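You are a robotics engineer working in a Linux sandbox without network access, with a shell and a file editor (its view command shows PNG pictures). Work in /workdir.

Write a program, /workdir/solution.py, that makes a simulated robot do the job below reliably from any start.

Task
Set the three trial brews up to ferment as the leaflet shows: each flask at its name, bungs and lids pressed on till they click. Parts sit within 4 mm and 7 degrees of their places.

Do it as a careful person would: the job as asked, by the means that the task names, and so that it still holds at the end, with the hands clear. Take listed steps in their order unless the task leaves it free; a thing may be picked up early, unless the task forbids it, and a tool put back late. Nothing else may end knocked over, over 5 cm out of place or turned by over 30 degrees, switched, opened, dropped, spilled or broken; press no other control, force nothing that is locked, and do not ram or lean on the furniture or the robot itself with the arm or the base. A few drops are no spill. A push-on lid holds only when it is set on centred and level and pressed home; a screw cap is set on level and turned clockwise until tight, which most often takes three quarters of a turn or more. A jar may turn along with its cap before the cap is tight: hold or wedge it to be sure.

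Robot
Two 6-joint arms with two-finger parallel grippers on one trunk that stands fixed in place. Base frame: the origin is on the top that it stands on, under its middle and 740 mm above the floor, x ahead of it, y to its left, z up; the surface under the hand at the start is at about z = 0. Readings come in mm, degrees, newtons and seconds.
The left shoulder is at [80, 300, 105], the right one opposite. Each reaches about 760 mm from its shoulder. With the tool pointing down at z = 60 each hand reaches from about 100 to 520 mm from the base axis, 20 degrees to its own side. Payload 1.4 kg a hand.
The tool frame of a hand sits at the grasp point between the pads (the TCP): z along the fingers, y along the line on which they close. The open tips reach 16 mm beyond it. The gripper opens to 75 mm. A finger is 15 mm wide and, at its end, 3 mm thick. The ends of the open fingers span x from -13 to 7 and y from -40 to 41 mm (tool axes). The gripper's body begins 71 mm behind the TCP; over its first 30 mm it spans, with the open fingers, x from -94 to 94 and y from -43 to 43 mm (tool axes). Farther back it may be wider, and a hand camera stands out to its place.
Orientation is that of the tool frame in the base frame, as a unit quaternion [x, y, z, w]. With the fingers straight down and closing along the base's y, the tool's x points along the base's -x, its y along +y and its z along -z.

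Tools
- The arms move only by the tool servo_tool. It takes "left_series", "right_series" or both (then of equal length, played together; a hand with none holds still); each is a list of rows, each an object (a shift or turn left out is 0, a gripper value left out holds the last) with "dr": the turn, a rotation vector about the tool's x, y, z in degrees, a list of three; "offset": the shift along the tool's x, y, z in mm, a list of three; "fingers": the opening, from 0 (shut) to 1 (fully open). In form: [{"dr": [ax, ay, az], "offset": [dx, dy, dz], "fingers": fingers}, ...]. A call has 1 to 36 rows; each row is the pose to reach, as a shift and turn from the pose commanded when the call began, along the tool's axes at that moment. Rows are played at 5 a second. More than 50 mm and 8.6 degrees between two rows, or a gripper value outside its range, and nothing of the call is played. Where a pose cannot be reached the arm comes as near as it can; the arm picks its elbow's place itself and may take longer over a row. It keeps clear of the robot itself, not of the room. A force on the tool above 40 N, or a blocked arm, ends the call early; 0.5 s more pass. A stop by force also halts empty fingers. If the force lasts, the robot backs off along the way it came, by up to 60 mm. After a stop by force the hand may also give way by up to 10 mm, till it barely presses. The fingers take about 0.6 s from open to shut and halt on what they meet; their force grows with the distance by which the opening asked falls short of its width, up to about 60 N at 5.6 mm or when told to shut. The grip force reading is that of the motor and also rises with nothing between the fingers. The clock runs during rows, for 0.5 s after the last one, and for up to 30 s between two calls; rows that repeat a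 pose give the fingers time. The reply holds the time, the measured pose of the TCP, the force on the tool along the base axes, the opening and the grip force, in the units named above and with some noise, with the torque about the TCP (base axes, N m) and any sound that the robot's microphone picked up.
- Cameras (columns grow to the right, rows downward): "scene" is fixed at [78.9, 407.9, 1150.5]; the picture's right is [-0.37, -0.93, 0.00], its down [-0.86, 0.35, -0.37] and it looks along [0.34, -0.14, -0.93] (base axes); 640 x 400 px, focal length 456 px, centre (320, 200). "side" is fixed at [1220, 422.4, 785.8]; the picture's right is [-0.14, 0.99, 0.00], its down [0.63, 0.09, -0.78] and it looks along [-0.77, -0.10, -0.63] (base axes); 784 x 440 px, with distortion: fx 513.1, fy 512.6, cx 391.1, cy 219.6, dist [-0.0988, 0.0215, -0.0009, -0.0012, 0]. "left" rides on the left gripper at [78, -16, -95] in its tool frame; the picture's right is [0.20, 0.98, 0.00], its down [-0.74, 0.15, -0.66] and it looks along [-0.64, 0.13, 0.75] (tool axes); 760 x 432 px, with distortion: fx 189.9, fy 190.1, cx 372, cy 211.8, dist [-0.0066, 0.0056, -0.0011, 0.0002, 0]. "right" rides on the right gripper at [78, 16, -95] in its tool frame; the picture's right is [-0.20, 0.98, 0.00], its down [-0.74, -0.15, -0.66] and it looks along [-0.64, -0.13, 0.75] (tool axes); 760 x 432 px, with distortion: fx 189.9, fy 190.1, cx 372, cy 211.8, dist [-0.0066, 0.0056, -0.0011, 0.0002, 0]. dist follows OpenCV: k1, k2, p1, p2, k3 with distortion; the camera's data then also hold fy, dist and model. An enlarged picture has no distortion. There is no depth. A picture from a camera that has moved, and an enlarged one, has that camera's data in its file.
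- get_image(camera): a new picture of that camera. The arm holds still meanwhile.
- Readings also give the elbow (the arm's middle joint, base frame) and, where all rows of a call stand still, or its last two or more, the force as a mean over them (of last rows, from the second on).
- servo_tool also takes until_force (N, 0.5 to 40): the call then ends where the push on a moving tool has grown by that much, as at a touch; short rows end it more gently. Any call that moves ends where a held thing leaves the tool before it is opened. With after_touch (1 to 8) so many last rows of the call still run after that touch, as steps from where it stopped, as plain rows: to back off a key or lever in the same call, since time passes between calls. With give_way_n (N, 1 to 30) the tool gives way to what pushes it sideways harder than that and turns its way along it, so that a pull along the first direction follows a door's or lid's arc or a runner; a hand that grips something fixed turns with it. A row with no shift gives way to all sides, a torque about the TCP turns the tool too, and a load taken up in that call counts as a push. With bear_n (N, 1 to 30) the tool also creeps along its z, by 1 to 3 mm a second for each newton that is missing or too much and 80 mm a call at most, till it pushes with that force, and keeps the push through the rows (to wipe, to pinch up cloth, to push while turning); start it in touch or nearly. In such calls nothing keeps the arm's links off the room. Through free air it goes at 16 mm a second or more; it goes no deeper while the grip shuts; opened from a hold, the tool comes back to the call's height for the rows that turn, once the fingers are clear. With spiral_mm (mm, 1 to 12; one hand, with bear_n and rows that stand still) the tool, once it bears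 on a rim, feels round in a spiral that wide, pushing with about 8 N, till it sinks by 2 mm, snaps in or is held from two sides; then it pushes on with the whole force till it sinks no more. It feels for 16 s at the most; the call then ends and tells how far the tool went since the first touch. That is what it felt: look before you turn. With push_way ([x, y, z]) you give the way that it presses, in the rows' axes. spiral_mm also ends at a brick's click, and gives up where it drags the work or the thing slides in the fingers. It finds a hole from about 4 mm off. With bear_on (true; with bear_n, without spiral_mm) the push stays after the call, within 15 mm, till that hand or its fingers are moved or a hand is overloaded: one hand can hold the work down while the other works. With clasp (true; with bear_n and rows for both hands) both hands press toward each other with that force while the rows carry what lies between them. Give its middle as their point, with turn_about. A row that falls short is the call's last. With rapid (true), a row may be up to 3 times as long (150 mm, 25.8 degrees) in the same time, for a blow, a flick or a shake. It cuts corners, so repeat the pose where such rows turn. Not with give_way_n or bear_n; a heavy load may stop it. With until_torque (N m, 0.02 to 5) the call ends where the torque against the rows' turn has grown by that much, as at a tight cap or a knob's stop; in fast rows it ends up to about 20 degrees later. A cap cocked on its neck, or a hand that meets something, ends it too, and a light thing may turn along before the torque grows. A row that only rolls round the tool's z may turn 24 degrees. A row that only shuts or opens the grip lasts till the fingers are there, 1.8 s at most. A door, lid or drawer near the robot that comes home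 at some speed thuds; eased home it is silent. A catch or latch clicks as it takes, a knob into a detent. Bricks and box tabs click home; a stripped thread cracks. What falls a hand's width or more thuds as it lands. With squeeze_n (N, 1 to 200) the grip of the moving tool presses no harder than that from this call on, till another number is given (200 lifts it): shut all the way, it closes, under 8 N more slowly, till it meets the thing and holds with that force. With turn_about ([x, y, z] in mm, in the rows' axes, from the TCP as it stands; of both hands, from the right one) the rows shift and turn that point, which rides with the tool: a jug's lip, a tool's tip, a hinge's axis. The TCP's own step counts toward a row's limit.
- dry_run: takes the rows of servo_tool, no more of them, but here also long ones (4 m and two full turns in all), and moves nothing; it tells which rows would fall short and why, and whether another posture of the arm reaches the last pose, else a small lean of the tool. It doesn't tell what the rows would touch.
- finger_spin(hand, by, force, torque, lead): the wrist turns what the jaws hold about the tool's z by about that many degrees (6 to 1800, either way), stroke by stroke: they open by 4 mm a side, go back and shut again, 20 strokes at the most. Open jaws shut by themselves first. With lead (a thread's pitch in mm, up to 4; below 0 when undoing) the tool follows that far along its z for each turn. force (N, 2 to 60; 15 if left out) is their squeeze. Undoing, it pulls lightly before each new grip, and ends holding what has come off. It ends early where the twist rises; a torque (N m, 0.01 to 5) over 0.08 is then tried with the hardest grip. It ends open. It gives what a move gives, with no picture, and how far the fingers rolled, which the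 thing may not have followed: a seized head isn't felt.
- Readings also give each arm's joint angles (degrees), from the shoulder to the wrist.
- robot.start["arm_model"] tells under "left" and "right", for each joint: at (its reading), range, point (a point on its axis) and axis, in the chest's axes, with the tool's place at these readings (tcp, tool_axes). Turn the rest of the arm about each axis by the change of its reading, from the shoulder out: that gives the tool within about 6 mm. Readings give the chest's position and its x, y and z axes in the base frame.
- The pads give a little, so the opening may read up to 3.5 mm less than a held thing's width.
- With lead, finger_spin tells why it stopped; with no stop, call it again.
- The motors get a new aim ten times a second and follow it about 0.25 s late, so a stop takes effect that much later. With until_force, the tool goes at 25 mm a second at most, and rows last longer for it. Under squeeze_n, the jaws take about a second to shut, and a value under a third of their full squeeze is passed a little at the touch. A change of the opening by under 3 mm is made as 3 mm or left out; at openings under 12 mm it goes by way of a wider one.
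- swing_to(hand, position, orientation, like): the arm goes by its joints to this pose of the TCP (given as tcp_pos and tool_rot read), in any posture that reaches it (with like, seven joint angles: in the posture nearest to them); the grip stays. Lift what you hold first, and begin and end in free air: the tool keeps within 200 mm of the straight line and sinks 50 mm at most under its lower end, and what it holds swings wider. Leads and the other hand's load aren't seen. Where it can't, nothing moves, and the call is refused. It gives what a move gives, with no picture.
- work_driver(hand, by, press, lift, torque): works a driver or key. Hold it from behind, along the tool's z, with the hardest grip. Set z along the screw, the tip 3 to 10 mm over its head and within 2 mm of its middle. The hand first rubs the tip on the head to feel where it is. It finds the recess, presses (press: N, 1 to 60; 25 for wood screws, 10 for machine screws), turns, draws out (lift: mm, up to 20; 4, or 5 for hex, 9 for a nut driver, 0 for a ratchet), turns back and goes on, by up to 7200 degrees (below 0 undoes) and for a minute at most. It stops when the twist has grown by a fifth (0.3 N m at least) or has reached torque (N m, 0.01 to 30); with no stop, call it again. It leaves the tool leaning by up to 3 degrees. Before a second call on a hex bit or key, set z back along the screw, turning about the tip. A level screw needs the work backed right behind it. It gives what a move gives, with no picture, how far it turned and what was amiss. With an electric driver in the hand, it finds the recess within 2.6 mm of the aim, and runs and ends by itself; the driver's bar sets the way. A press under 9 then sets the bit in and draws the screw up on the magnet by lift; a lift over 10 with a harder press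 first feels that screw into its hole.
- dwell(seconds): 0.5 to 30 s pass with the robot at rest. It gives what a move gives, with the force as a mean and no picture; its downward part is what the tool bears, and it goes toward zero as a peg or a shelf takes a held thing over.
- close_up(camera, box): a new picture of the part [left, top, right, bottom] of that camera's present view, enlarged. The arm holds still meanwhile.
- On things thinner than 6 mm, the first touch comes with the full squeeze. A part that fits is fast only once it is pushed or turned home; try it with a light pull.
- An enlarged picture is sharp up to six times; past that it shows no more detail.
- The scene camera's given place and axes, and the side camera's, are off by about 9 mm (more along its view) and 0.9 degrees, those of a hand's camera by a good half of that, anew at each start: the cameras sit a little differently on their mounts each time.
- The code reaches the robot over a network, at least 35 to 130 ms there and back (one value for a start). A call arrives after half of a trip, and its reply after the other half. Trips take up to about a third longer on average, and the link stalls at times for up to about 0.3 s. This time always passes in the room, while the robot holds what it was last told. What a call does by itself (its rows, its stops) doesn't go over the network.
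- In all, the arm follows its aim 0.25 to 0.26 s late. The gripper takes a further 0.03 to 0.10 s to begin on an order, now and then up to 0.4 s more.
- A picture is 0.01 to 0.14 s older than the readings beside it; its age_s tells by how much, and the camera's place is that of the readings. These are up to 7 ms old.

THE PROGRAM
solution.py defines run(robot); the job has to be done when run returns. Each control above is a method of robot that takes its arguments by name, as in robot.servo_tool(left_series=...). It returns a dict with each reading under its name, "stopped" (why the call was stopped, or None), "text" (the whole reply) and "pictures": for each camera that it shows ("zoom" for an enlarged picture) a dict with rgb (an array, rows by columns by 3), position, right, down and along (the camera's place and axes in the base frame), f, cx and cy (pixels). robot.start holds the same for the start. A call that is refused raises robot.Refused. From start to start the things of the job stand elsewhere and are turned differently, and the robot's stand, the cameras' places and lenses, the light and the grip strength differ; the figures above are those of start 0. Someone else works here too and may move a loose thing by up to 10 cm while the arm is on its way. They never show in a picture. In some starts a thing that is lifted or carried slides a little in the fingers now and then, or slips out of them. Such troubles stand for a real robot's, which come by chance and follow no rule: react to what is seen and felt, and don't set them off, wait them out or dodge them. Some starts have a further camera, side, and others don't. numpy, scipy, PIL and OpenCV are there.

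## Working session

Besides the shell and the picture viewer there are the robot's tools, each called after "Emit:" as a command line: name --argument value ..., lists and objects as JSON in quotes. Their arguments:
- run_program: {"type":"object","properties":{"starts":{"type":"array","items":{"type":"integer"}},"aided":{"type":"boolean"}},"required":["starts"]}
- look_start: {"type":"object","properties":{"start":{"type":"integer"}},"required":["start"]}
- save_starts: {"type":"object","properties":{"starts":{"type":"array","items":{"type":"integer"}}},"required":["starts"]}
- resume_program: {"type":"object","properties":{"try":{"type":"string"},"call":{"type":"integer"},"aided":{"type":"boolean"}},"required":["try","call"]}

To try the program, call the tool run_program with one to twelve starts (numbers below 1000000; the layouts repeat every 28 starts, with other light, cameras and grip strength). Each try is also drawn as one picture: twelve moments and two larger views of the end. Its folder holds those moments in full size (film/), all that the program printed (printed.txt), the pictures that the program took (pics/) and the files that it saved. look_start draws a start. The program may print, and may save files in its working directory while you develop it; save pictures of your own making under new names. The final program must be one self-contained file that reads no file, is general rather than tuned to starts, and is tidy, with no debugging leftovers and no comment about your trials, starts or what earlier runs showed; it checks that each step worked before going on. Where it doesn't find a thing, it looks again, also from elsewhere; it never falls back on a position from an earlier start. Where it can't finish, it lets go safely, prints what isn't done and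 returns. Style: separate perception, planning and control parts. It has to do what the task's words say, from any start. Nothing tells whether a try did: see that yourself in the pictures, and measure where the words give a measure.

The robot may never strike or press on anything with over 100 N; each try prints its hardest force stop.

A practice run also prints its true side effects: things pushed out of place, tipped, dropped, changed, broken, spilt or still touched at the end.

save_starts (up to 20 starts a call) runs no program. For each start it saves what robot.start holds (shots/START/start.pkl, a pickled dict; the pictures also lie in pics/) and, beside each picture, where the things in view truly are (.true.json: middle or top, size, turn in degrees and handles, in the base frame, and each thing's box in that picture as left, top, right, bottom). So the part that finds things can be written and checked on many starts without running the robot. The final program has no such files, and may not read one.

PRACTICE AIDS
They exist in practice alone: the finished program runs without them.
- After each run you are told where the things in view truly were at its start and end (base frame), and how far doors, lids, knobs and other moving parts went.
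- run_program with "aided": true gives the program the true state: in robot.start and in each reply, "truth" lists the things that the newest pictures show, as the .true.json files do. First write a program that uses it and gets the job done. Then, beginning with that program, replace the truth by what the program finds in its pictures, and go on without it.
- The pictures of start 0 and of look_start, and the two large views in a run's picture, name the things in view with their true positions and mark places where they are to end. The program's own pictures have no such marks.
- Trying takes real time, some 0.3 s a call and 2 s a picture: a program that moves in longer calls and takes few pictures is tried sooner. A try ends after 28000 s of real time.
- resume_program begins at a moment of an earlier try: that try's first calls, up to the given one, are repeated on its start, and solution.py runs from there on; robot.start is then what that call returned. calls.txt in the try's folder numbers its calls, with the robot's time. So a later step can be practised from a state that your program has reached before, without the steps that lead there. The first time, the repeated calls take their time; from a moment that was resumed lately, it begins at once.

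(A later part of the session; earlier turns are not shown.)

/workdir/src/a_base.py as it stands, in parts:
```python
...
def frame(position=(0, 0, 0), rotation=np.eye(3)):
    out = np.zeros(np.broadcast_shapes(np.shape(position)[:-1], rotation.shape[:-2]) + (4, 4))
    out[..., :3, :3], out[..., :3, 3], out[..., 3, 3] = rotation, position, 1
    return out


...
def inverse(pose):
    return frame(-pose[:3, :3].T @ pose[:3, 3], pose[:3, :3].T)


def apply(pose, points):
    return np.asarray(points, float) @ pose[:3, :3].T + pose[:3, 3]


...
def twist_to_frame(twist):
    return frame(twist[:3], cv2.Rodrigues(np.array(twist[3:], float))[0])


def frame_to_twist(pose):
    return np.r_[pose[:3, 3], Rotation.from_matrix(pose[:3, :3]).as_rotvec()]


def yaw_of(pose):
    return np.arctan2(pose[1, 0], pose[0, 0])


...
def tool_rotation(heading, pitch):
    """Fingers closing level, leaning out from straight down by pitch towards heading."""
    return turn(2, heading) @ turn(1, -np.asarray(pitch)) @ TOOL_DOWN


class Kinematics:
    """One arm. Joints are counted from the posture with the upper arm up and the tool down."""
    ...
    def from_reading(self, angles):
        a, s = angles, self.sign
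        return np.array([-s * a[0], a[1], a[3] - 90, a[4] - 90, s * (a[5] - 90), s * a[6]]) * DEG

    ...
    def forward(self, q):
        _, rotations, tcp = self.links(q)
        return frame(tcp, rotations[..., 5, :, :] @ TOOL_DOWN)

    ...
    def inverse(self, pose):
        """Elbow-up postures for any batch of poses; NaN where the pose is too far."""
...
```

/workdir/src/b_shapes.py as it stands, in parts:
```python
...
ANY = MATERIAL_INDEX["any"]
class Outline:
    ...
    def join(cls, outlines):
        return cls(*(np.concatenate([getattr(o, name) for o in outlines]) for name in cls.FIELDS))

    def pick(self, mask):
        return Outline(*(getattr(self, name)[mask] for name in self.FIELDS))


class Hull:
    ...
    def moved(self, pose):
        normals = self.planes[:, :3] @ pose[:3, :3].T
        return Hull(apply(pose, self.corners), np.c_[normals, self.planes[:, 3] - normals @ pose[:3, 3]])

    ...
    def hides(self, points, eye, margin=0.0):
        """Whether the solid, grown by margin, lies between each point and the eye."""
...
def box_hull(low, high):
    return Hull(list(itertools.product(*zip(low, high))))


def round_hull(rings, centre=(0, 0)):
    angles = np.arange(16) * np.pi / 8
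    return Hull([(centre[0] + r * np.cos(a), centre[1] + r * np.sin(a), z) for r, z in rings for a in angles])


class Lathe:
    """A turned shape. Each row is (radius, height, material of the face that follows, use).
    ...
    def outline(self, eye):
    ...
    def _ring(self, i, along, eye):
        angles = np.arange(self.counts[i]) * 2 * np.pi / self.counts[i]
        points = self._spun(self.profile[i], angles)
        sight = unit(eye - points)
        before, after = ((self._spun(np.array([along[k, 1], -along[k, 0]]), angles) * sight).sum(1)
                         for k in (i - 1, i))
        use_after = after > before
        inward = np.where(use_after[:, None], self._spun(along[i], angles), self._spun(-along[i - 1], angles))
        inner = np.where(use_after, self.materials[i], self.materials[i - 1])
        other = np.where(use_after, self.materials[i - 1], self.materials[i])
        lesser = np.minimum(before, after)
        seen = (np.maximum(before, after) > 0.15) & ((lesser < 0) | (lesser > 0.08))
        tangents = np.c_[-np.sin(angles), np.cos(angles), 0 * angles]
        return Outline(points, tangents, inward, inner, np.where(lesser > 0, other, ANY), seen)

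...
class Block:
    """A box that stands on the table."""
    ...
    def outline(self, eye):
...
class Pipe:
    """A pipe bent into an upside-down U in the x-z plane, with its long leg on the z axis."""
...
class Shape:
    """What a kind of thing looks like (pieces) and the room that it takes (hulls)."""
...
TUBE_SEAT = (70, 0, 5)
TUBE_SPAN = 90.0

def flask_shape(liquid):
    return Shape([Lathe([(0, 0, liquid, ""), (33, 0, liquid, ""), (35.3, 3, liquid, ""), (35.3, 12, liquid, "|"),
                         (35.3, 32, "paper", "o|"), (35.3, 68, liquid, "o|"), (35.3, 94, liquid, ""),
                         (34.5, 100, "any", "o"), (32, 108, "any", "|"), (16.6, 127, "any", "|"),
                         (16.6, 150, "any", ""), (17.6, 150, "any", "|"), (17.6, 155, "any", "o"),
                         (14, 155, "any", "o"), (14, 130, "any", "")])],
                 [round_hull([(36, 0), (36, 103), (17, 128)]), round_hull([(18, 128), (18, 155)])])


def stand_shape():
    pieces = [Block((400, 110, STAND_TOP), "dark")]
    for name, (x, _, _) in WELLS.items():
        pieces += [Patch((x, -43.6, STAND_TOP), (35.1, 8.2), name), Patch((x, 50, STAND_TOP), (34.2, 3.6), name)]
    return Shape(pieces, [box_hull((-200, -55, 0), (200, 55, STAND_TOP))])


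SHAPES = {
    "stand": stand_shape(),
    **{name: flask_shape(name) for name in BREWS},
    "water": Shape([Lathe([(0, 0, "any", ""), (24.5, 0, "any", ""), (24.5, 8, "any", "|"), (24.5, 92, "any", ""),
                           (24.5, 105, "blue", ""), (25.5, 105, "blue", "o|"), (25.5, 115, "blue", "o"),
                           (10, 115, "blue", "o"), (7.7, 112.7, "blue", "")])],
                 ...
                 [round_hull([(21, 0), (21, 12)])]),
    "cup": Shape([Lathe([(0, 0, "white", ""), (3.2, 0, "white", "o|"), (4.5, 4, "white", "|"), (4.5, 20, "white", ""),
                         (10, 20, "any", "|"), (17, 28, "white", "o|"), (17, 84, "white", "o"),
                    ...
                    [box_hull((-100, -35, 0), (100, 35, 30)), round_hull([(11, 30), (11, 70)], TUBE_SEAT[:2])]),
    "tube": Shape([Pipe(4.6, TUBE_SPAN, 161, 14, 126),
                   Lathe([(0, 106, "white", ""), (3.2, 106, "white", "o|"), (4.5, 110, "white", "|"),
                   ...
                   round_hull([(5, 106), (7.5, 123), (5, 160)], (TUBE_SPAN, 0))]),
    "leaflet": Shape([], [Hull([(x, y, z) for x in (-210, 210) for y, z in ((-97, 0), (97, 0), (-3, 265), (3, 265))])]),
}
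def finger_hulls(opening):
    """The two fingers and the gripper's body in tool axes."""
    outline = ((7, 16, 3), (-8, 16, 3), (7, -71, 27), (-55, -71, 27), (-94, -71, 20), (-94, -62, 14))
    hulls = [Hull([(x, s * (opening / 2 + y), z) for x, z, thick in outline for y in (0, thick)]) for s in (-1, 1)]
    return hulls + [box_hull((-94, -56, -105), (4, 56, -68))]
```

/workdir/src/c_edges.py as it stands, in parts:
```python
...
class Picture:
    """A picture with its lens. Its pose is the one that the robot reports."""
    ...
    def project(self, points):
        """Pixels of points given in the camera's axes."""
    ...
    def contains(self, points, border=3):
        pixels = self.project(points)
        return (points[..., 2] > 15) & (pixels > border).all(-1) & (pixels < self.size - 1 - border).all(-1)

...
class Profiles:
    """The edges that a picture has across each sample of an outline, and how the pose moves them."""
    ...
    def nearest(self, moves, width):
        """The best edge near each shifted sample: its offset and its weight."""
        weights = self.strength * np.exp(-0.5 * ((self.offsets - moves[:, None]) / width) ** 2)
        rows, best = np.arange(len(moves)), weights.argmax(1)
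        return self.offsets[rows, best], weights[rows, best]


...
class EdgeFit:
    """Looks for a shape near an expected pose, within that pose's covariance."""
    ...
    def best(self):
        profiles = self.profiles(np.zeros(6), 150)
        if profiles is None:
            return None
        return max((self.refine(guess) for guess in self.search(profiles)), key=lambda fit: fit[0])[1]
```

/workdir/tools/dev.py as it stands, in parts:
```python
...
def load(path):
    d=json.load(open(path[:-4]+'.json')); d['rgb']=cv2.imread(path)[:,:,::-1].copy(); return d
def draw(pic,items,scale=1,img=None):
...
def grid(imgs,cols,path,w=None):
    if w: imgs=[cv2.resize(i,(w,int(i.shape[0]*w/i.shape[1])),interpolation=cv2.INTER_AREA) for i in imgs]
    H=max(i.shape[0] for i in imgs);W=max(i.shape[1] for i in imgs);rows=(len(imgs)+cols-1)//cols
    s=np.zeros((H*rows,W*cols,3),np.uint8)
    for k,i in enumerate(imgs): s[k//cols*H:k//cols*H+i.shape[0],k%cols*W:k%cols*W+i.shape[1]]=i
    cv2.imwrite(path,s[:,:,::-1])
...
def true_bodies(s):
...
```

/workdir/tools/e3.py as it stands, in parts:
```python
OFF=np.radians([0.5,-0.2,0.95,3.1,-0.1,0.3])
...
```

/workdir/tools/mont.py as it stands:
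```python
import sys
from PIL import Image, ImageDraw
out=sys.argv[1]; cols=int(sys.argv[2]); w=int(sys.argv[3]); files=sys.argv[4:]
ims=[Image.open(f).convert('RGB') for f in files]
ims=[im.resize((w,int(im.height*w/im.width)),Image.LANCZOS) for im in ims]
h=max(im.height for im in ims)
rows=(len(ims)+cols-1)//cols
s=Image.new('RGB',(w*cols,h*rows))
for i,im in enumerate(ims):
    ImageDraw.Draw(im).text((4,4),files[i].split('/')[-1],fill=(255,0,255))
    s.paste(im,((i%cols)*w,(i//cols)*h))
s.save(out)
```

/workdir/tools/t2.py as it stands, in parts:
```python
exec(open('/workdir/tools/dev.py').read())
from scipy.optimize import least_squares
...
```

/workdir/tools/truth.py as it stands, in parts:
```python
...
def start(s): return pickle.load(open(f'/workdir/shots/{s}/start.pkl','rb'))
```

View /workdir/out/a.png

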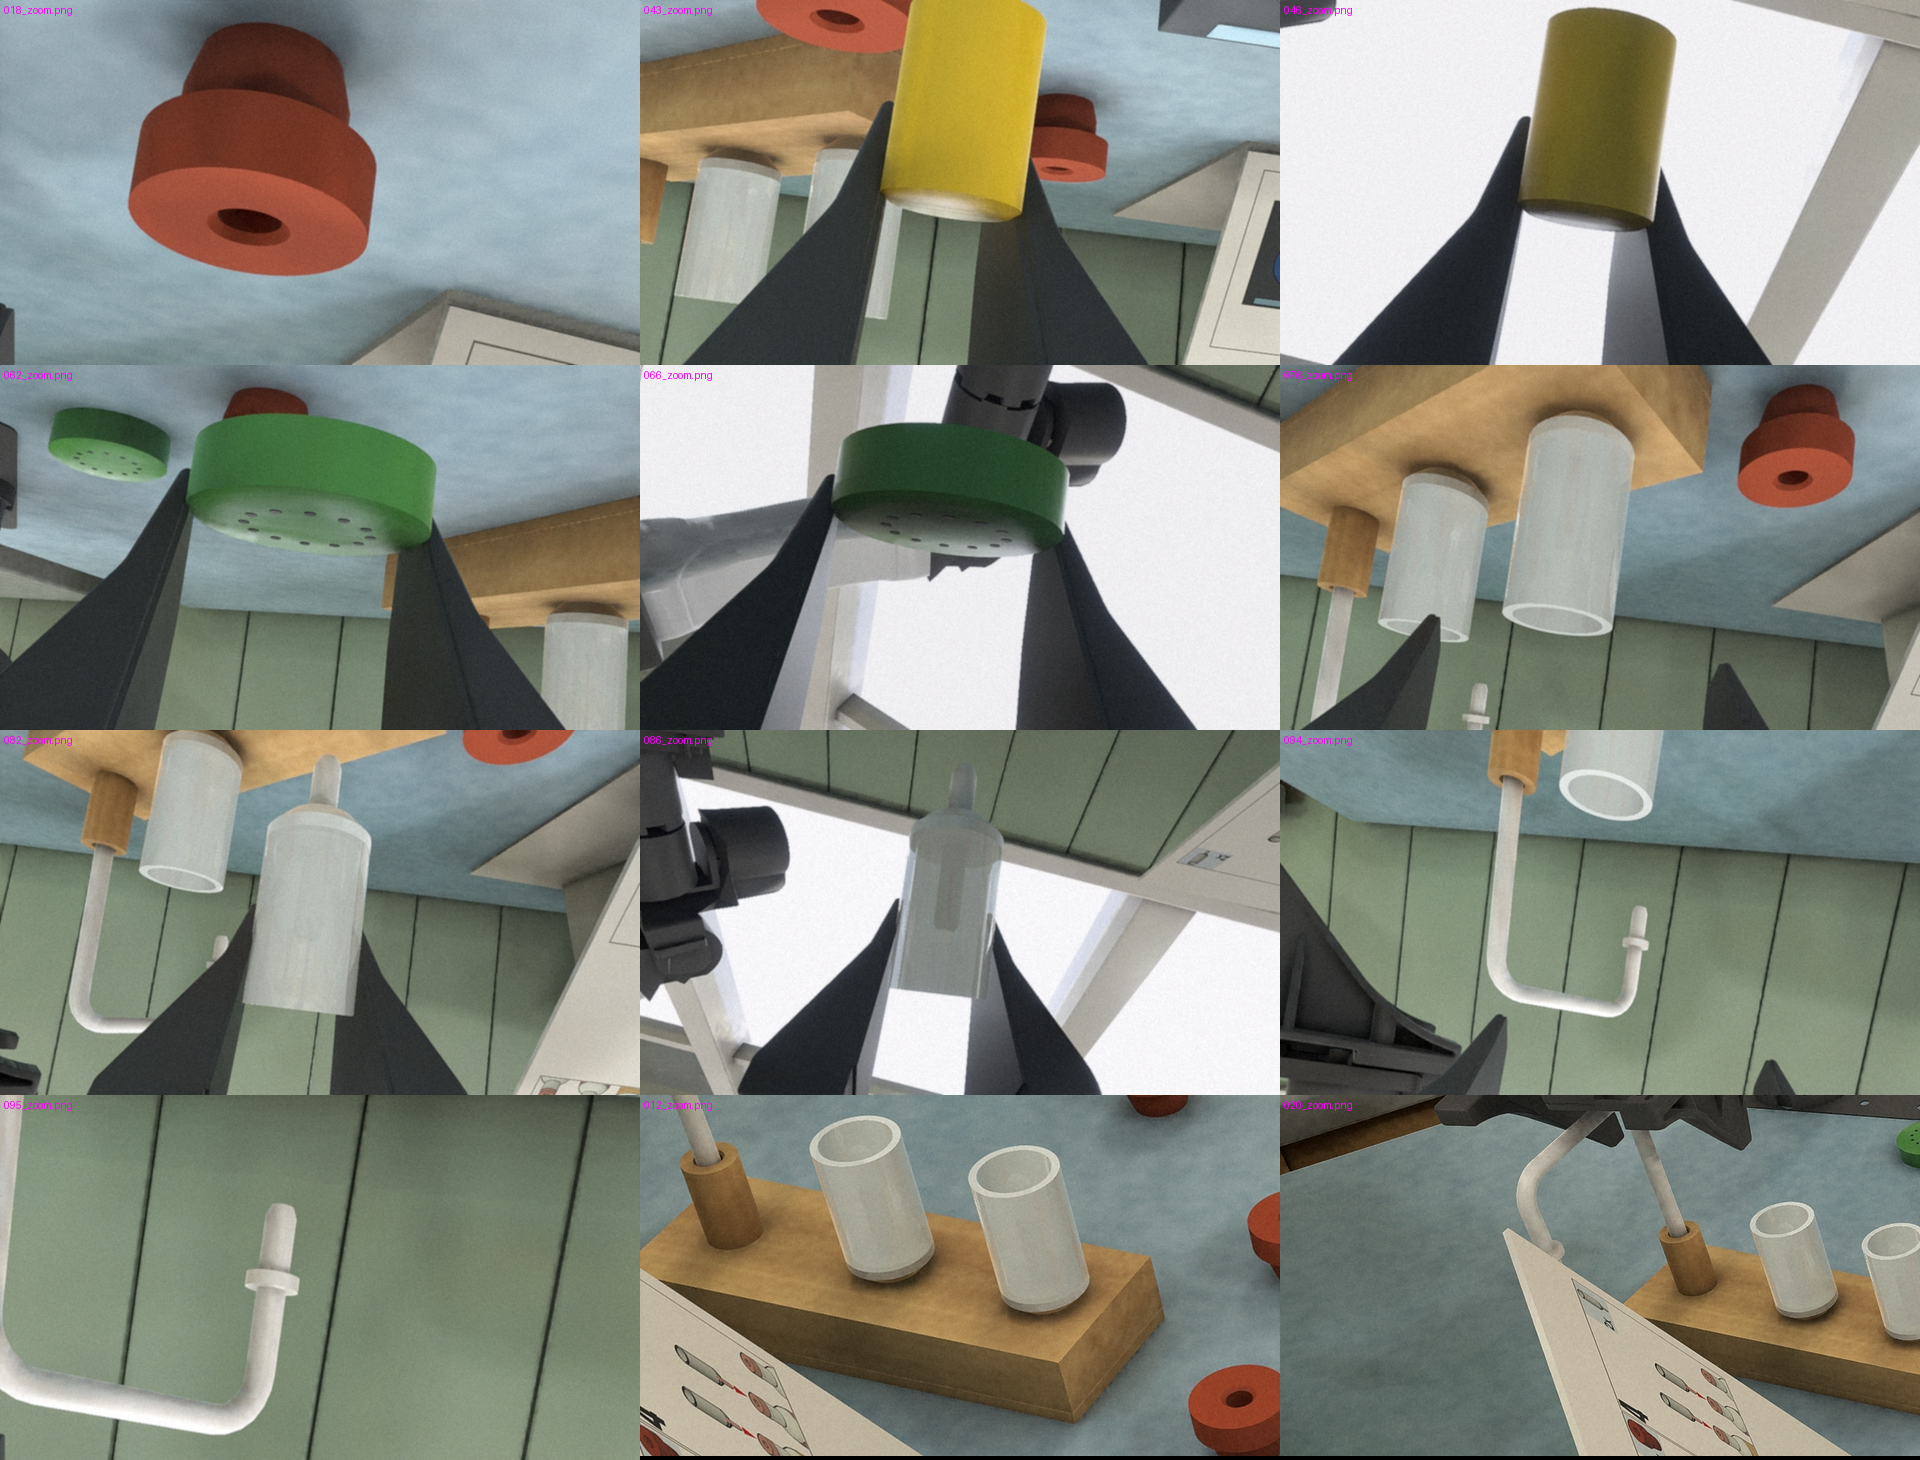

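```bash
cd /workdir; python3 - <<'E'
import re
s=open('src/b_shapes.py').read()
a=s.index('def flask_shape'); b=s.index('def stand_shape')
s=s[:a]+'''def flask_shape(liquid):
    return Shape([Lathe([(0, 0, liquid, ""), (33, 0, liquid, ""), (36, 3, liquid, ""), (36, 14, liquid, "|"),
                         (36, 38, "paper", "o|"), (36, 74, liquid, "o|"), (36, 105.5, "any", "o"),
                         (36, 108, "any", "|"), (17.8, 128, "any", "o|"), (17.8, 151, "any", ""),
                         (19, 151, "any", "|"), (19, 155, "any", "o"), (14.1, 155, "any", "o"),
                         (14.1, 130, "any", "")])],
                 [round_hull([(36, 0), (36, 108), (18, 128)]), round_hull([(18, 128), (19, 155)])])


'''+s[b:]
open('src/b_shapes.py','w').write(s)
E
cat > tools/geo.py <<'E'
exec(open('/workdir/tools/dev.py').read())
from scipy.optimize import least_squares
import copy
NOHIDE=lambda P:np.zeros(len(P),bool)
def bundle(shape,views,params,rounds=(3,2,1.5),sd=1.5,show=None,verbose=True):
    """views: [picture, pose, prior_cov or None, hidden]; params: {name: [(piece, index), ...]}"""
    shape=copy.deepcopy(shape); names=list(params)
    def arr(p): return p.profile if hasattr(p,'profile') else p.sizes if hasattr(p,'sizes') else p.half
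    def ref(e):
        p=shape.pieces[e[0]]; return (getattr(p,e[2]) if len(e)>2 else arr(p)),e[1]
    base={n:[ref(e)[0][ref(e)[1]] for e in params[n]] for n in names}
    def put(x):
        for n,d in zip(names,x):
            for e,b in zip(params[n],base[n]): ref(e)[0][ref(e)[1]]=b+d
    x=np.zeros(len(names)); poses=[v[1].copy() for v in views]
    for width in rounds:
        H=np.zeros((len(x)+6*len(views),)*2); g=np.zeros(len(H)); H[:len(x),:len(x)]=np.eye(len(x))/sd**2; g[:len(x)]=-x/sd**2; stats=[]
        for i,(pic,p0,cov,hid) in enumerate(views):
            pose=poses[i]; eye=inverse(pose)[:3,3]; put(x); o=shape.outline(eye)
            m=o.seen&pic.contains(apply(pose,o.points))&~hid(apply(pose,o.points))
            if m.sum()<8: H[len(x)+6*i:len(x)+6*i+6,len(x)+6*i:len(x)+6*i+6]+=np.eye(6); continue
            pr=Profiles(pic,o.pick(m),pose,np.eye(6)*np.r_[1,1,1,.01,.01,.01],16)
            off,w=pr.nearest(np.zeros(m.sum()),width*pr.grain)
            J=np.zeros((m.sum(),len(H))); s=slice(len(x)+6*i,len(x)+6*i+6); J[:,s]=pr.jacobian
            for k in range(len(x)):
                y=x.copy(); y[k]+=.01; put(y); q=shape.outline(eye).points[m]
                J[:,k]=((pic.project(apply(pose,q))-pr.pixels)*pr.normals).sum(1)/.01
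            W=w/np.hypot(.35,.08*pr.scale)**2; H+=(J.T*W)@J; g+=(J.T*W)@off
            I=np.linalg.inv(cov); H[s,s]+=I; g[s]-=I@frame_to_twist(inverse(p0)@pose)
            stats.append((w.mean(),np.sqrt((w*off**2).sum()/w.sum())/pr.scale))
        C=np.linalg.inv(H); d=C@g; x+=d[:len(x)]
        poses=[p@twist_to_frame(d[len(x)+6*i:len(x)+6*i+6]) for i,p in enumerate(poses)]
    put(x)
    print('  '.join(f'{n}={base[n][0]+v:.2f}({np.sqrt(C[k,k]):.2f})' for k,(n,v) in enumerate(zip(names,x))))
    if verbose: print('   q/rms',np.array(stats).T.round(2).tolist())
    return shape,poses
R=lambda *rows,piece=0:[(piece,(r,0)) for r in rows]
Z=lambda *rows,piece=0:[(piece,(r,1)) for r in rows]
def crop(img,pic,shape,pose,m=25):
    u=pic.project(apply(pose,shape.corners)); lo=np.maximum(u.min(0)-m,0).astype(int); hi=np.minimum(u.max(0)+m,pic.size).astype(int)
    c=img[lo[1]:hi[1],lo[0]:hi[0]]; return cv2.resize(c,None,fx=420/c.shape[0],fy=420/c.shape[0],interpolation=cv2.INTER_CUBIC)
E
cat > tools/t4.py <<'E'
exec(open('/workdir/tools/geo.py').read())
B=true_bodies(0); FIX=pickle.load(open('out/fix0.pkl','rb')); rng=np.random.default_rng(0)
K=Kinematics('left'); OFF=np.radians([1.3,-0.2,0.95,3.1,-0.1,0.3]); MOUNT=None
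st=pickle.load(open('shots/0/start.pkl','rb')); MOUNT=inverse(K.forward(K.from_reading(st['left_joint angles'])))@Picture(st['pictures']['left']).pose
ref=Picture(load('runs/008_start0/pics/000_left.png'))
def fixed(kinds,ns):
    V=[]
    for n in ns:
        pic=Picture(load(f'runs/007_start0/pics/{n:03d}_zoom.png')); C=FIX['side' if pic.pose[0,3]>1000 else 'scene']@pic.pose
        for k,T in B:
            E=inverse(C)@T
            if k in kinds and pic.contains(apply(E,SHAPES[k].middle),70): V.append([pic,E,np.diag(np.r_[.6,.6,.5,.003,.003,.02]**2),NOHIDE])
    return V
LOG=pickle.load(open('runs/008_start0/log.pkl','rb')); ZQ=[]; q=None
for e in LOG:
    if 'left_joint angles' in e['r']: q=K.from_reading(e['r']['left_joint angles']); w=e['r']['left_width']
    if e['name']=='close_up': ZQ.append((q,w))
ZQ=dict(zip([5,7,10,12,18,23,27,37,43,46,56,62,66,76,82,86,94,95],ZQ))
def hand(kind,n,held=None,pitch=40,which=None,sd=7):
    pic=Picture(load(f'runs/008_start0/pics/{n:03d}_zoom.png')); q,w=ZQ[n]; T0=K.forward(q); T1=K.forward(q+OFF); C=T1@inverse(T0)@pic.pose
    if held is None: E=min((inverse(C)@T for k,T in B if k==kind),key=lambda E:np.linalg.norm(pic.project(apply(E,SHAPES[kind].middle))-pic.size/2))
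    else: E=inverse(C)@T1@inverse(frame((0,0,held),tool_rotation(0,pitch*DEG)))
    F=[h.moved(inverse(C)@T1) for h in finger_hulls(w)[:2]]
    hid=lambda P:np.any([h.hides(P,np.zeros(3),0 if held else 3) for h in F],0)
    s=EdgeFit(pic,SHAPES[kind],E,np.diag(np.r_[sd,sd,sd,.03,.03,.05]**2),hid,rng).best(); print(kind,n,round(s.quality,2),frame_to_twist(inverse(E)@s.pose))
    return [pic,s.pose,np.diag(np.r_[5,5,5,.03,.03,.03]**2),hid]
def show(shape,V,P,path,cols=5): grid([crop(draw(v[0],[(shape,p,(255,0,255))]),v[0],shape,p) for v,p in zip(V,P)],cols,path)
RO=(4,3,2,2,1.5,1.5)
if __name__=='__main__':
    V=[hand('cider',5),hand('cider',7)]+fixed(['cider'],[3,4])
    sh,P=bundle(SHAPES['cider'],V,dict(r=R(2,3,6,7),rl=R(4,5),z0=Z(4),z1=Z(5),zl=Z(6),zs=Z(7),rn=R(8,9),zn=Z(8),zlip=Z(9,10),rlip=R(10,11),ri=R(12,13)),RO)
    ims=[crop(draw(v[0],[(sh,p,(255,0,255))]),v[0],sh,p) for v,p in zip(V,P)][:2]
    V=[hand('cup',76),hand('cup',82,68,45),hand('cup',86,68,45)]+fixed(['cup'],[11,12,20])
    sh,P=bundle(SHAPES['cup'],V,dict(r0=R(1),r1=R(2,3),z1=Z(2),z2=Z(3,4),r2=R(4),z3=Z(5),r=R(5,6),ri=R(7,8)),RO)
    ims+=[crop(draw(v[0],[(sh,p,(255,0,255))]),v[0],sh,p) for v,p in zip(V,P)][1:3]
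    V=[hand('tube',94,sd=10),hand('tube',95,sd=10)]
    ims+=[crop(draw(v[0],[(SHAPES['tube'],v[1],(255,0,255))]),v[0],SHAPES['tube'],v[1]) for v in V]
    grid(ims,3,'out/a.png')
E
python3 tools/t4.py
```

```text
cider 5 0.41 [  2.61 -14.12   1.65   0.01   0.01  -0.  ]
cider 7 0.58 [-11.13 -16.46  -2.46  -0.01   0.01   0.  ]
r=34.50(0.04)  rl=36.37(0.03)  z0=39.05(0.12)  z1=75.85(0.09)  zl=105.22(0.08)  zs=109.38(0.11)  rn=17.98(0.02)  zn=127.15(0.07)  zlip=151.00(1.50)  rlip=19.14(0.02)  ri=14.40(0.03)
   q/rms [[0.55, 0.63, 0.66, 0.68], [0.23, 0.16, 0.17, 0.16]]
cup 76 0.71 [ 1.41 -6.12  3.13  0.   -0.01 -0.  ]
cup 82 0.75 [ 1.04 -4.48  1.89 -0.02 -0.06  0.  ]
cup 86 0.5 [ 1.89 -4.39  1.06 -0.01 -0.04  0.  ]
r0=3.15(0.15)  r1=4.84(0.03)  z1=3.13(0.26)  z2=20.61(1.04)  r2=9.46(1.08)  z3=27.93(0.04)  r=17.00(0.01)  ri=13.93(0.02)
   q/rms [[0.76, 0.88, 0.58, 0.75, 0.72, 0.68, 0.63, 0.64], [0.06, 0.07, 0.17, 0.06, 0.05, 0.06, 0.03, 0.07]]
tube 94 0.57 [-6.66  7.18  7.02 -0.01  0.03 -0.14]
tube 95 0.5 [-7.81  2.57  7.07  0.01  0.02 -0.04]
```

View /workdir/out/a.png

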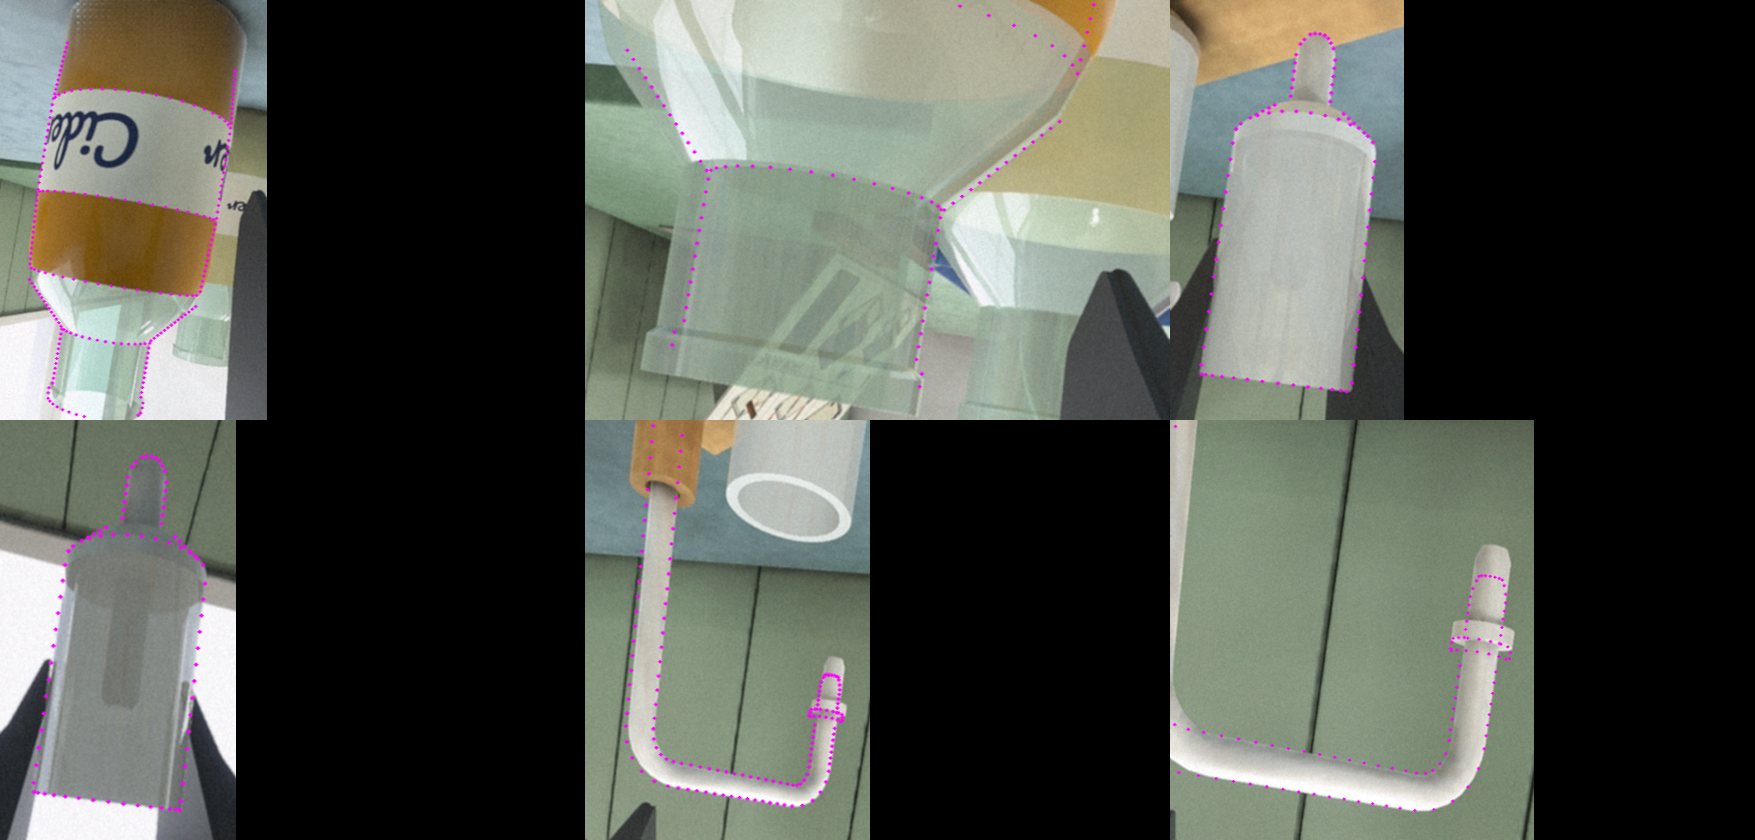

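```bash
cd /workdir; python3 - <<'E'
s=open('src/b_shapes.py').read()
a=s.index('    "tube": Shape'); b=s.index('    "leaflet"')
s=s[:a]+'''    "tube": Shape([Pipe(4.8, TUBE_SPAN, 161, 14, 125),
                   Lathe([(0, 100, "white", ""), (3.2, 100, "white", "o|"), (4.8, 104, "white", "|"),
                          (4.8, 120, "white", ""), (7.5, 120, "white", "o|"), (7.5, 124, "white", "o"),
                          (4.8, 124, "white", "")], (TUBE_SPAN, 0))],
                  [round_hull([(5, 0), (5, 160)]), box_hull((-5, -5, 154), (TUBE_SPAN + 5, 5, 166)),
                   round_hull([(5, 100), (7.5, 122), (5, 160)], (TUBE_SPAN, 0))]),
'''+s[b:]
s=s.replace('''(3.2, 0, "white", "o|"), (4.5, 4, "white", "|"), (4.5, 20, "white", ""),''','''(3.2, 0, "white", "o|"), (4.8, 3.5, "white", "|"), (4.8, 20, "white", ""),''')
open('src/b_shapes.py','w').write(s)
E
cat > tools/t5.py <<'E'
exec(open('/workdir/tools/t4.py').read().split("if __name__")[0])
ims=[]
def add(sh,V,P,idx): ims.extend(crop(draw(V[i][0],[(sh,P[i],(255,0,255))]),V[i][0],sh,P[i]) for i in idx)
V=[hand('tube',94,sd=10),hand('tube',95,sd=10)]
for v in V: v[3]=lambda P,v=v:apply(inverse(v[1]),P)[:,2]<68
sh,P=bundle(SHAPES['tube'],V,dict(r=[(0,0)]+R(2,3,6,piece=1),bend=[(0,3)],z0=Z(0,1,piece=1),r0=R(1,piece=1),z1=Z(2,piece=1),zc=Z(3,4,piece=1),zd=Z(5,6,piece=1),rc=R(4,5,piece=1)),RO); add(sh,V,P,[0,1])
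V=[hand('bung',18),hand('bung',76)]+fixed(['bung'],[13,14,15,16,12])
sh,P=bundle(SHAPES['bung'],V,dict(r0=R(1),r1=R(2),z1=Z(2),r2=R(3),z2=Z(3,4),r=R(4,5),rh=R(6)),RO); add(sh,V,P,[0])
V=[hand('float',37),hand('float',43,24),hand('float',46,24)]+fixed(['float'],[13,14])
sh,P=bundle(SHAPES['float'],V,dict(r=R(1,2),r0=R(1)),RO); add(sh,V,P,[1])
V=[hand('lid',56),hand('lid',62,17),hand('lid',66,17)]+fixed(['lid'],[15,16,17,18])
sh,P=bundle(SHAPES['lid'],V,dict(h=Z(2,3),r0=R(1)),RO); add(sh,V,P,[1])
V=[hand('water',10,sd=12),hand('water',12,sd=12)]+fixed(['water'],[9,10])
sh,P=bundle(SHAPES['water'],V,dict(r=R(2,3),z=Z(4,5),rl=R(5,6),rh=R(7)),RO); add(sh,V,P,[0,1,3])
V=fixed(['cider'],[3,4])+[hand('cider',5,sd=12)]
for k,ns in (('plum',[5,6]),('ginger',[7,8])): print(k); bundle(SHAPES[k],fixed([k],ns),dict(r=R(2,3,6,7),rl=R(4,5),z0=Z(4),z1=Z(5),zl=Z(6),zs=Z(7),rn=R(8,9),zn=Z(8),rlip=R(10,11),ri=R(12,13)),RO)
V=fixed(['stand'],[23,24,25,26,27,28,29,31]); 
V=fixed(['holder'],[11,12,21,22]); sh,P=bundle(SHAPES['holder'],V,dict(x=[(0,0)],y=[(0,1)],z=[(0,2)],r=R(1,2,piece=1),sx=[(1,0,'centre')],sy=[(1,1,'centre')]),RO); add(sh,V,P,[1])
grid(ims,3,'out/a.png')
E
python3 tools/t5.py
```

```text
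tube 94 0.59 [-0.48 -7.32  6.4  -0.02  0.02 -0.07]
tube 95 0.54 [ 0.91 -9.55  6.6   0.01  0.02 -0.05]
r=4.69(0.03)  bend=16.47(0.12)  z0=100.07(0.28)  r0=4.87(0.10)  z1=104.66(1.35)  zc=119.95(0.18)  zd=123.35(0.19)  rc=8.03(0.12)
   q/rms [[0.76, 0.65], [0.12, 0.11]]
bung 18 0.77 [ 8.72 -4.67  1.83 -0.   -0.01 -0.  ]
bung 76 0.02 [10.26 11.26  5.94  0.    0.01  0.  ]
r0=11.79(0.03)  r1=13.76(0.14)  z1=7.33(0.54)  r2=13.31(1.42)  z2=15.97(0.03)  r=19.00(0.01)  rh=6.62(0.02)
   q/rms [[0.85, 0.02, 0.88, 0.77, 0.88, 0.78], [0.02, 0.22, 0.04, 0.04, 0.04, 0.03]]
float 37 0.74 [ 9.49 -4.91  0.66 -0.08  0.    0.  ]
float 43 0.66 [-7.8  -3.3  -2.39  0.01 -0.02 -0.  ]
float 46 0.84 [-4.89 -3.59 -4.69  0.01  0.04 -0.  ]
r=10.49(0.02)  r0=10.43(0.02)
   q/rms [[0.78, 0.68, 0.84, 0.91, 0.77], [0.14, 0.12, 0.1, 0.05, 0.17]]
lid 56 0.55 [12.95  0.8   0.93 -0.   -0.03  0.  ]
lid 62 0.55 [ 1.8  -3.05 -2.97 -0.03  0.05 -0.  ]
lid 66 0.38 [ 7.92 -1.93 -5.59  0.    0.01 -0.  ]
h=11.32(0.03)  r0=20.73(0.02)
   q/rms [[0.8, 0.59, 0.43, 0.77, 0.57, 0.76, 0.63], [0.09, 0.18, 0.09, 0.08, 0.09, 0.09, 0.06]]
water 10 0.72 [  8.43 -16.67  -1.3   -0.02  -0.     0.  ]
water 12 0.39 [ 12.41 -19.99   1.73  -0.    -0.     0.  ]
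r=25.11(0.02)  z=103.97(0.04)  rl=25.99(0.02)  rh=10.41(0.03)
   q/rms [[0.76, 0.51, 0.88, 0.85], [0.12, 0.06, 0.07, 0.05]]
cider 5 0.38 [  7.95 -18.51   0.28  -0.02  -0.01  -0.  ]
plum
r=34.48(0.08)  rl=36.28(0.03)  z0=39.56(0.25)  z1=75.92(0.15)  zl=105.70(0.18)  zs=108.00(1.50)  rn=18.02(0.03)  zn=127.05(0.10)  rlip=19.23(0.03)  ri=14.42(0.03)
   q/rms [[0.66, 0.65], [0.14, 0.15]]
ginger
r=35.79(0.04)  rl=36.20(0.03)  z0=39.73(0.21)  z1=75.76(0.14)  zl=108.14(0.20)  zs=108.00(1.50)  rn=17.92(0.03)  zn=126.92(0.10)  rlip=19.20(0.03)  ri=14.44(0.03)
   q/rms [[0.75, 0.75], [0.14, 0.13]]
x=99.91(0.09)  y=34.90(0.03)  z=16.02(0.05)  r=10.99(0.02)  sx=70.02(0.09)  sy=-0.03(0.09)
   q/rms [[0.7, 0.56, 0.47, 0.55], [0.06, 0.06, 0.1, 0.1]]
```

View /workdir/out/a.png

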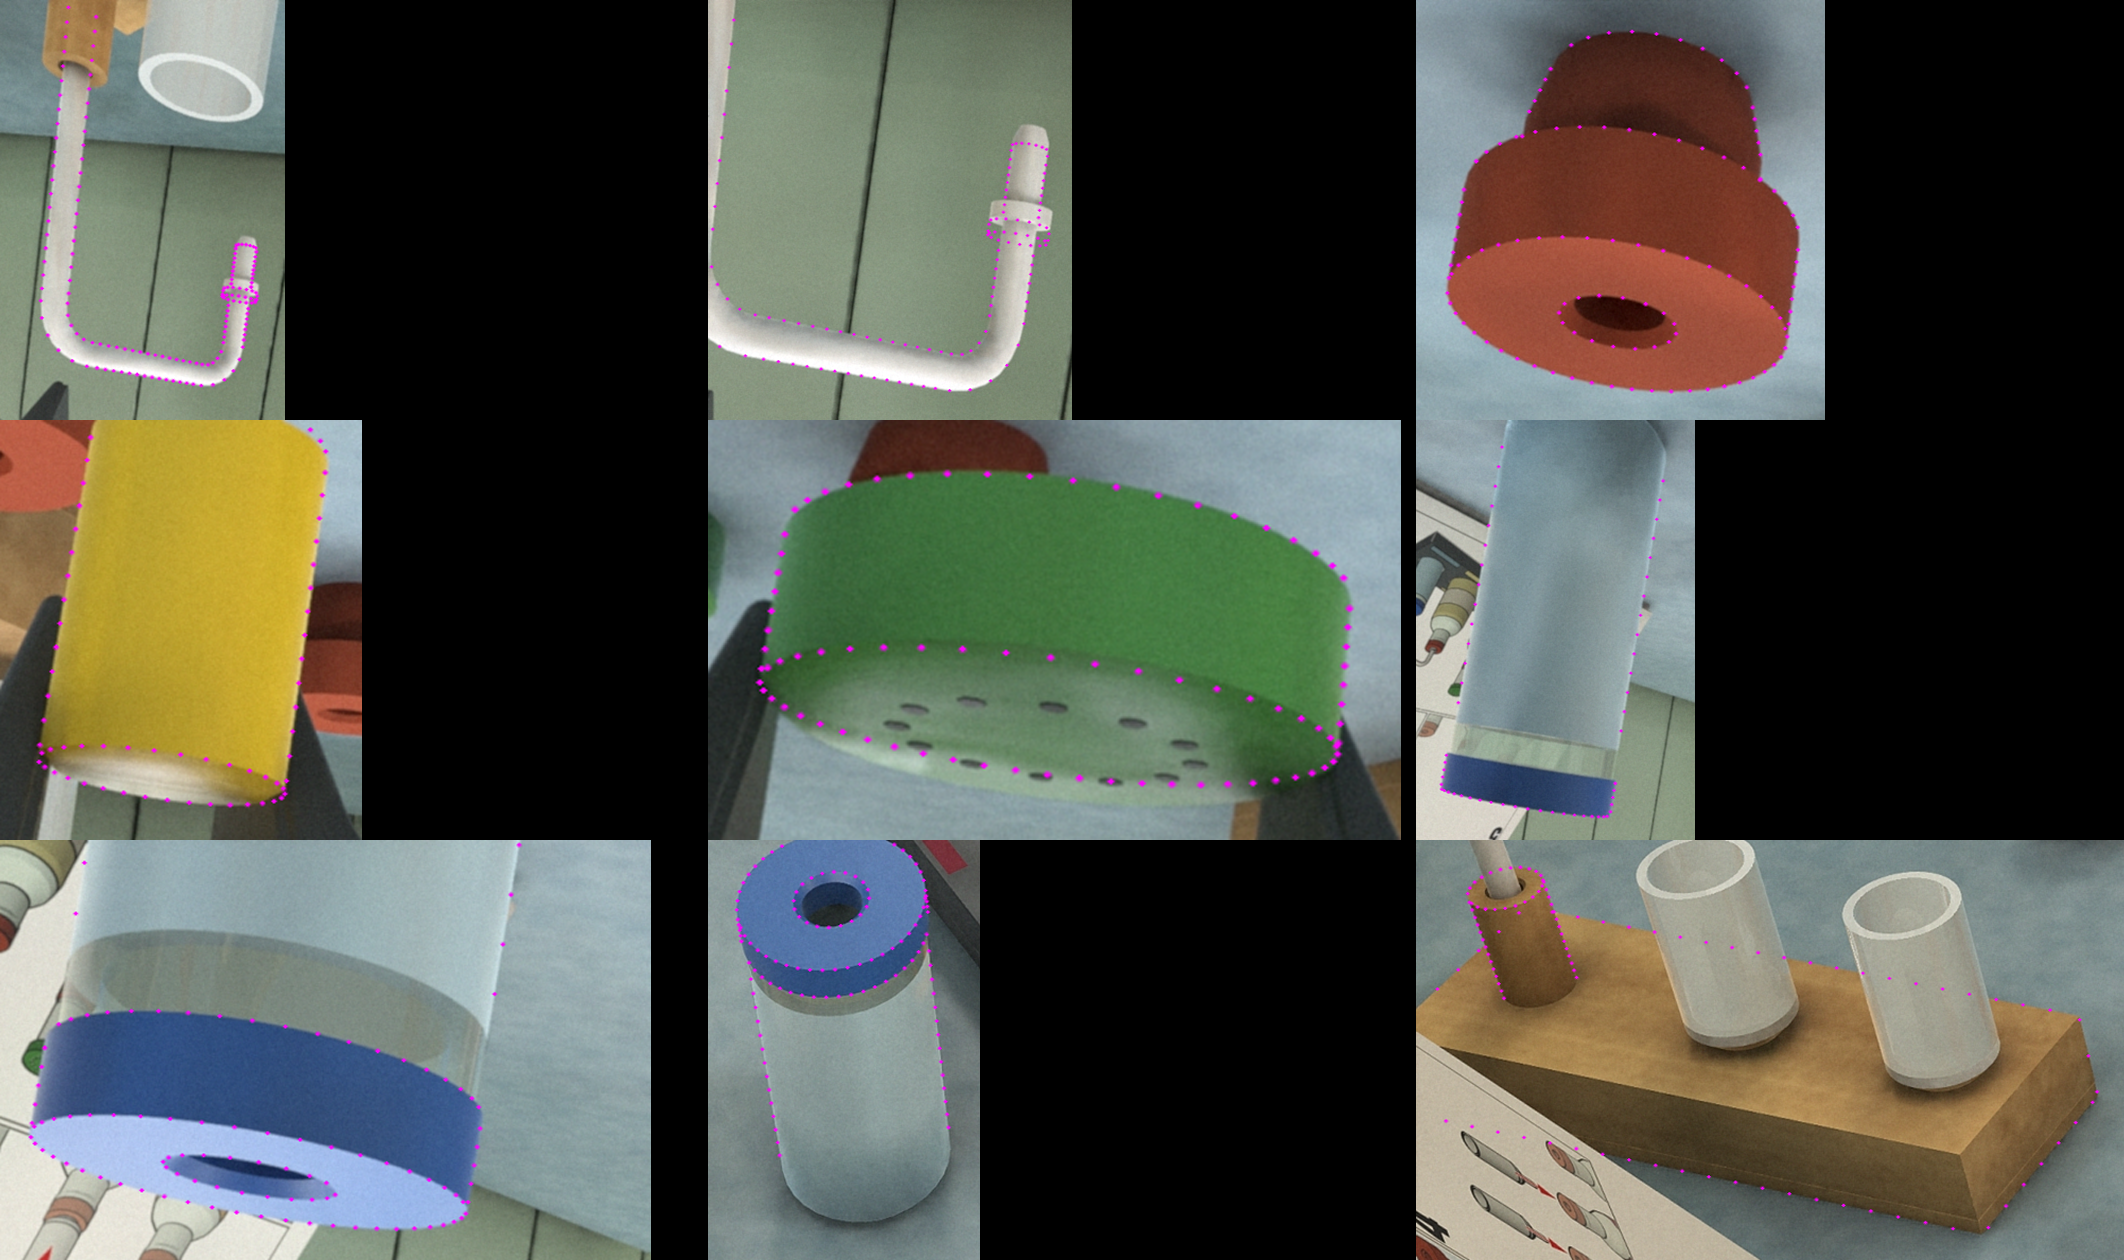

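```bash
cd /workdir; python3 - <<'E'
s=open('src/b_shapes.py').read()
a=s.index('def flask_shape'); b=s.index('def stand_shape')
s=s[:a]+'''def flask_shape(liquid):
    return Shape([Lathe([(0, 0, liquid, ""), (33, 0, liquid, ""), (34.5, 3, liquid, ""), (34.5, 16, liquid, "|"),
                         (34.5, 32, liquid, ""), (36.25, 39.5, "paper", "o|"), (36.25, 75.9, liquid, "o"),
                         (34.5, 84, liquid, "|"), (34.5, 105.5, "any", "o"), (34.5, 110, "any", "|"),
                         (18, 127, "any", "o|"), (18, 151, "any", ""), (19.2, 151, "any", "|"),
                         (19.2, 155, "any", "o"), (14.4, 155, "any", "o"), (14.4, 130, "any", "")])],
                 [round_hull([(36, 0), (36, 109), (18, 127)]), round_hull([(18, 127), (19, 155)])])


'''+s[b:]
a=s.index('    "water": Shape'); b=s.index('    "leaflet"')
s=s[:a]+'''    "water": Shape([Lathe([(0, 0, "any", ""), (25.1, 0, "any", ""), (25.1, 8, "any", "|"), (25.1, 92, "any", ""),
                           (25.1, 104, "blue", ""), (26, 104, "blue", "o|"), (26, 115, "blue", "o"),
                           (10.4, 115, "blue", "o"), (8, 112.6, "blue", "")])],
                   [round_hull([(26, 0), (26, 115)])]),
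    "bung": Shape([Lathe([(0, 0, "red", ""), (11.8, 0, "red", "o|"), (13.8, 7.5, "red", "|"), (13.8, 16, "red", ""),
                          (19, 16, "red", "o|"), (19, 28, "red", "o"), (6.6, 28, "red", "o"), (5.2, 26.6, "red", "")],
                         step=2.5)],
                  [round_hull([(12, 0), (14, 16)]), round_hull([(19, 16), (19, 28)])]),
    "float": Shape([Lathe([(0, 0, "yellow", ""), (10.5, 0, "yellow", "o|"), (10.5, 30, "yellow", "o"),
                           (0, 30, "yellow", "")], step=2.0)],
                   [round_hull([(10.5, 0), (10.5, 30)])]),
    "lid": Shape([Lathe([(0, 0, "green", ""), (21, 0, "green", "o|"), (21, 12, "green", "o"), (0, 12, "green", "")],
                        step=2.5)],
                 [round_hull([(21, 0), (21, 12)])]),
    "cup": Shape([Lathe([(0, 0, "white", ""), (3.2, 0, "white", "o|"), (4.8, 3.5, "white", "|"), (4.8, 22, "white", ""),
                         (11, 22, "any", "|"), (17, 28, "white", "o|"), (17, 84, "white", "o"),
                         (14, 84, "white", "o"), (14, 30, "white", "")])],
                 [round_hull([(4.8, 0), (4.8, 22)]), round_hull([(11, 22), (17, 28), (17, 84)])]),
    "holder": Shape([Block((200, 70, 32), "wood"),
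                     Lathe([(0, 32, "wood", ""), (11, 32, "wood", "|"), (11, 70, "wood", "o"), (6, 70, "wood", "")],
                           TUBE_SEAT[:2])],
                    [box_hull((-100, -35, 0), (100, 35, 32)), round_hull([(11, 32), (11, 70)], TUBE_SEAT[:2])]),
    "tube": Shape([Pipe(4.8, TUBE_SPAN, 161, 16.5, 122),
                   Lathe([(0, 96, "white", ""), (3.2, 96, "white", "o|"), (4.8, 100, "white", "|"),
                          (4.8, 116, "white", ""), (8, 116, "white", "o|"), (8, 120, "white", "o"),
                          (4.8, 120, "white", "")], (TUBE_SPAN, 0))],
                  [round_hull([(5, 0), (5, 160)]), box_hull((-5, -5, 154), (TUBE_SPAN + 5, 5, 166)),
                   round_hull([(5, 96), (8, 118), (5, 160)], (TUBE_SPAN, 0))]),
'''+s[b:]
s=s.replace('''        lesser = np.minimum(before, after)
''','''        inner = np.where(np.maximum(before, after) < 0.35, ANY, inner)       # a face seen flat mirrors the room
        lesser = np.minimum(before, after)
''')
open('src/b_shapes.py','w').write(s)
E
cat runs/008_start0/pics/018_zoom.json; echo; cat runs/007_start0/pics/003_zoom.json; echo
python3 - <<'E'
exec(open('/workdir/tools/dev.py').read())
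for s in range(0,28,2):
    B=true_bodies(s); d=dict(B); S=d['stand']; out=[]
    for k in ('leaflet','holder','water','plum','cider','ginger'):
        if k in d: L=inverse(S)@d[k]; out.append(f"{k} {L[0,3]:.0f},{L[1,3]:.0f}"+(f",{np.degrees(yaw_of(L)):.0f}" if k in('leaflet','holder') else ''))
    print(s,len(B),' '.join(out))
E
python3 tools/mont.py out/a.png 3 640 shots/{1,5,11,14,18,22,25,27,8}/pics/000_scene.png
```

```text
{"position": [276.3, 72.9, 97.1], "right": [0.557, 0.8189, -0.1386], "down": [0.1698, 0.0511, 0.9841], "along": [0.813, -0.5717, -0.1105], "f": 1147.4, "cx": 367.8, "cy": 565.8, "age_s": 0.036}
{"position": [78.9, 407.9, 1150.5], "right": [-0.3724, -0.9281, 0.0], "down": [-0.864, 0.3467, -0.3651], "along": [0.3388, -0.1359, -0.931], "f": 2433.3, "cx": 834.7, "cy": 234.7, "age_s": 0.044}
0 16 holder 330,218,40 water -143,120 plum -301,87 cider -274,-109 ginger -407,-136
2 16 holder 178,178,-2 water -270,150 plum -264,55 cider -339,-89 ginger -465,100
4 16 holder 309,195,-24 water -295,66 plum -346,181 cider -270,-187 ginger -359,-71
6 16 holder 226,175,-6 water -148,195 plum -334,211 cider -313,-20 ginger -426,112
8 16 holder 232,219,2 water -150,119 plum -312,101 cider -259,-40 ginger -386,-32
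10 16 holder 297,240,29 water -201,124 plum -379,74 cider -290,-112 ginger -417,-104
12 16 holder 292,161,33 water -69,118 plum -310,161 cider -292,6 ginger -412,49
14 16 holder 332,105,-5 water -206,148 plum -307,-40 cider -221,-146 ginger -451,61
16 16 holder 320,154,17 water -97,130 plum -376,73 cider -302,-70 ginger -444,-91
18 16 holder 352,107,-45 water -195,208 plum -293,132 cider -312,-74 ginger -408,15
20 16 holder 417,34,-8 water -224,198 plum -223,299 cider -266,112 ginger -307,-13
22 16 holder 267,135,-6 water -262,25 plum -377,104 cider -265,-76 ginger -377,-77
24 16 holder 280,274,36 water -128,185 plum -371,38 cider -262,-99 ginger -408,-74
26 16 holder 389,66,7 water -80,132 plum -288,155 cider -288,-75 ginger -397,24
```

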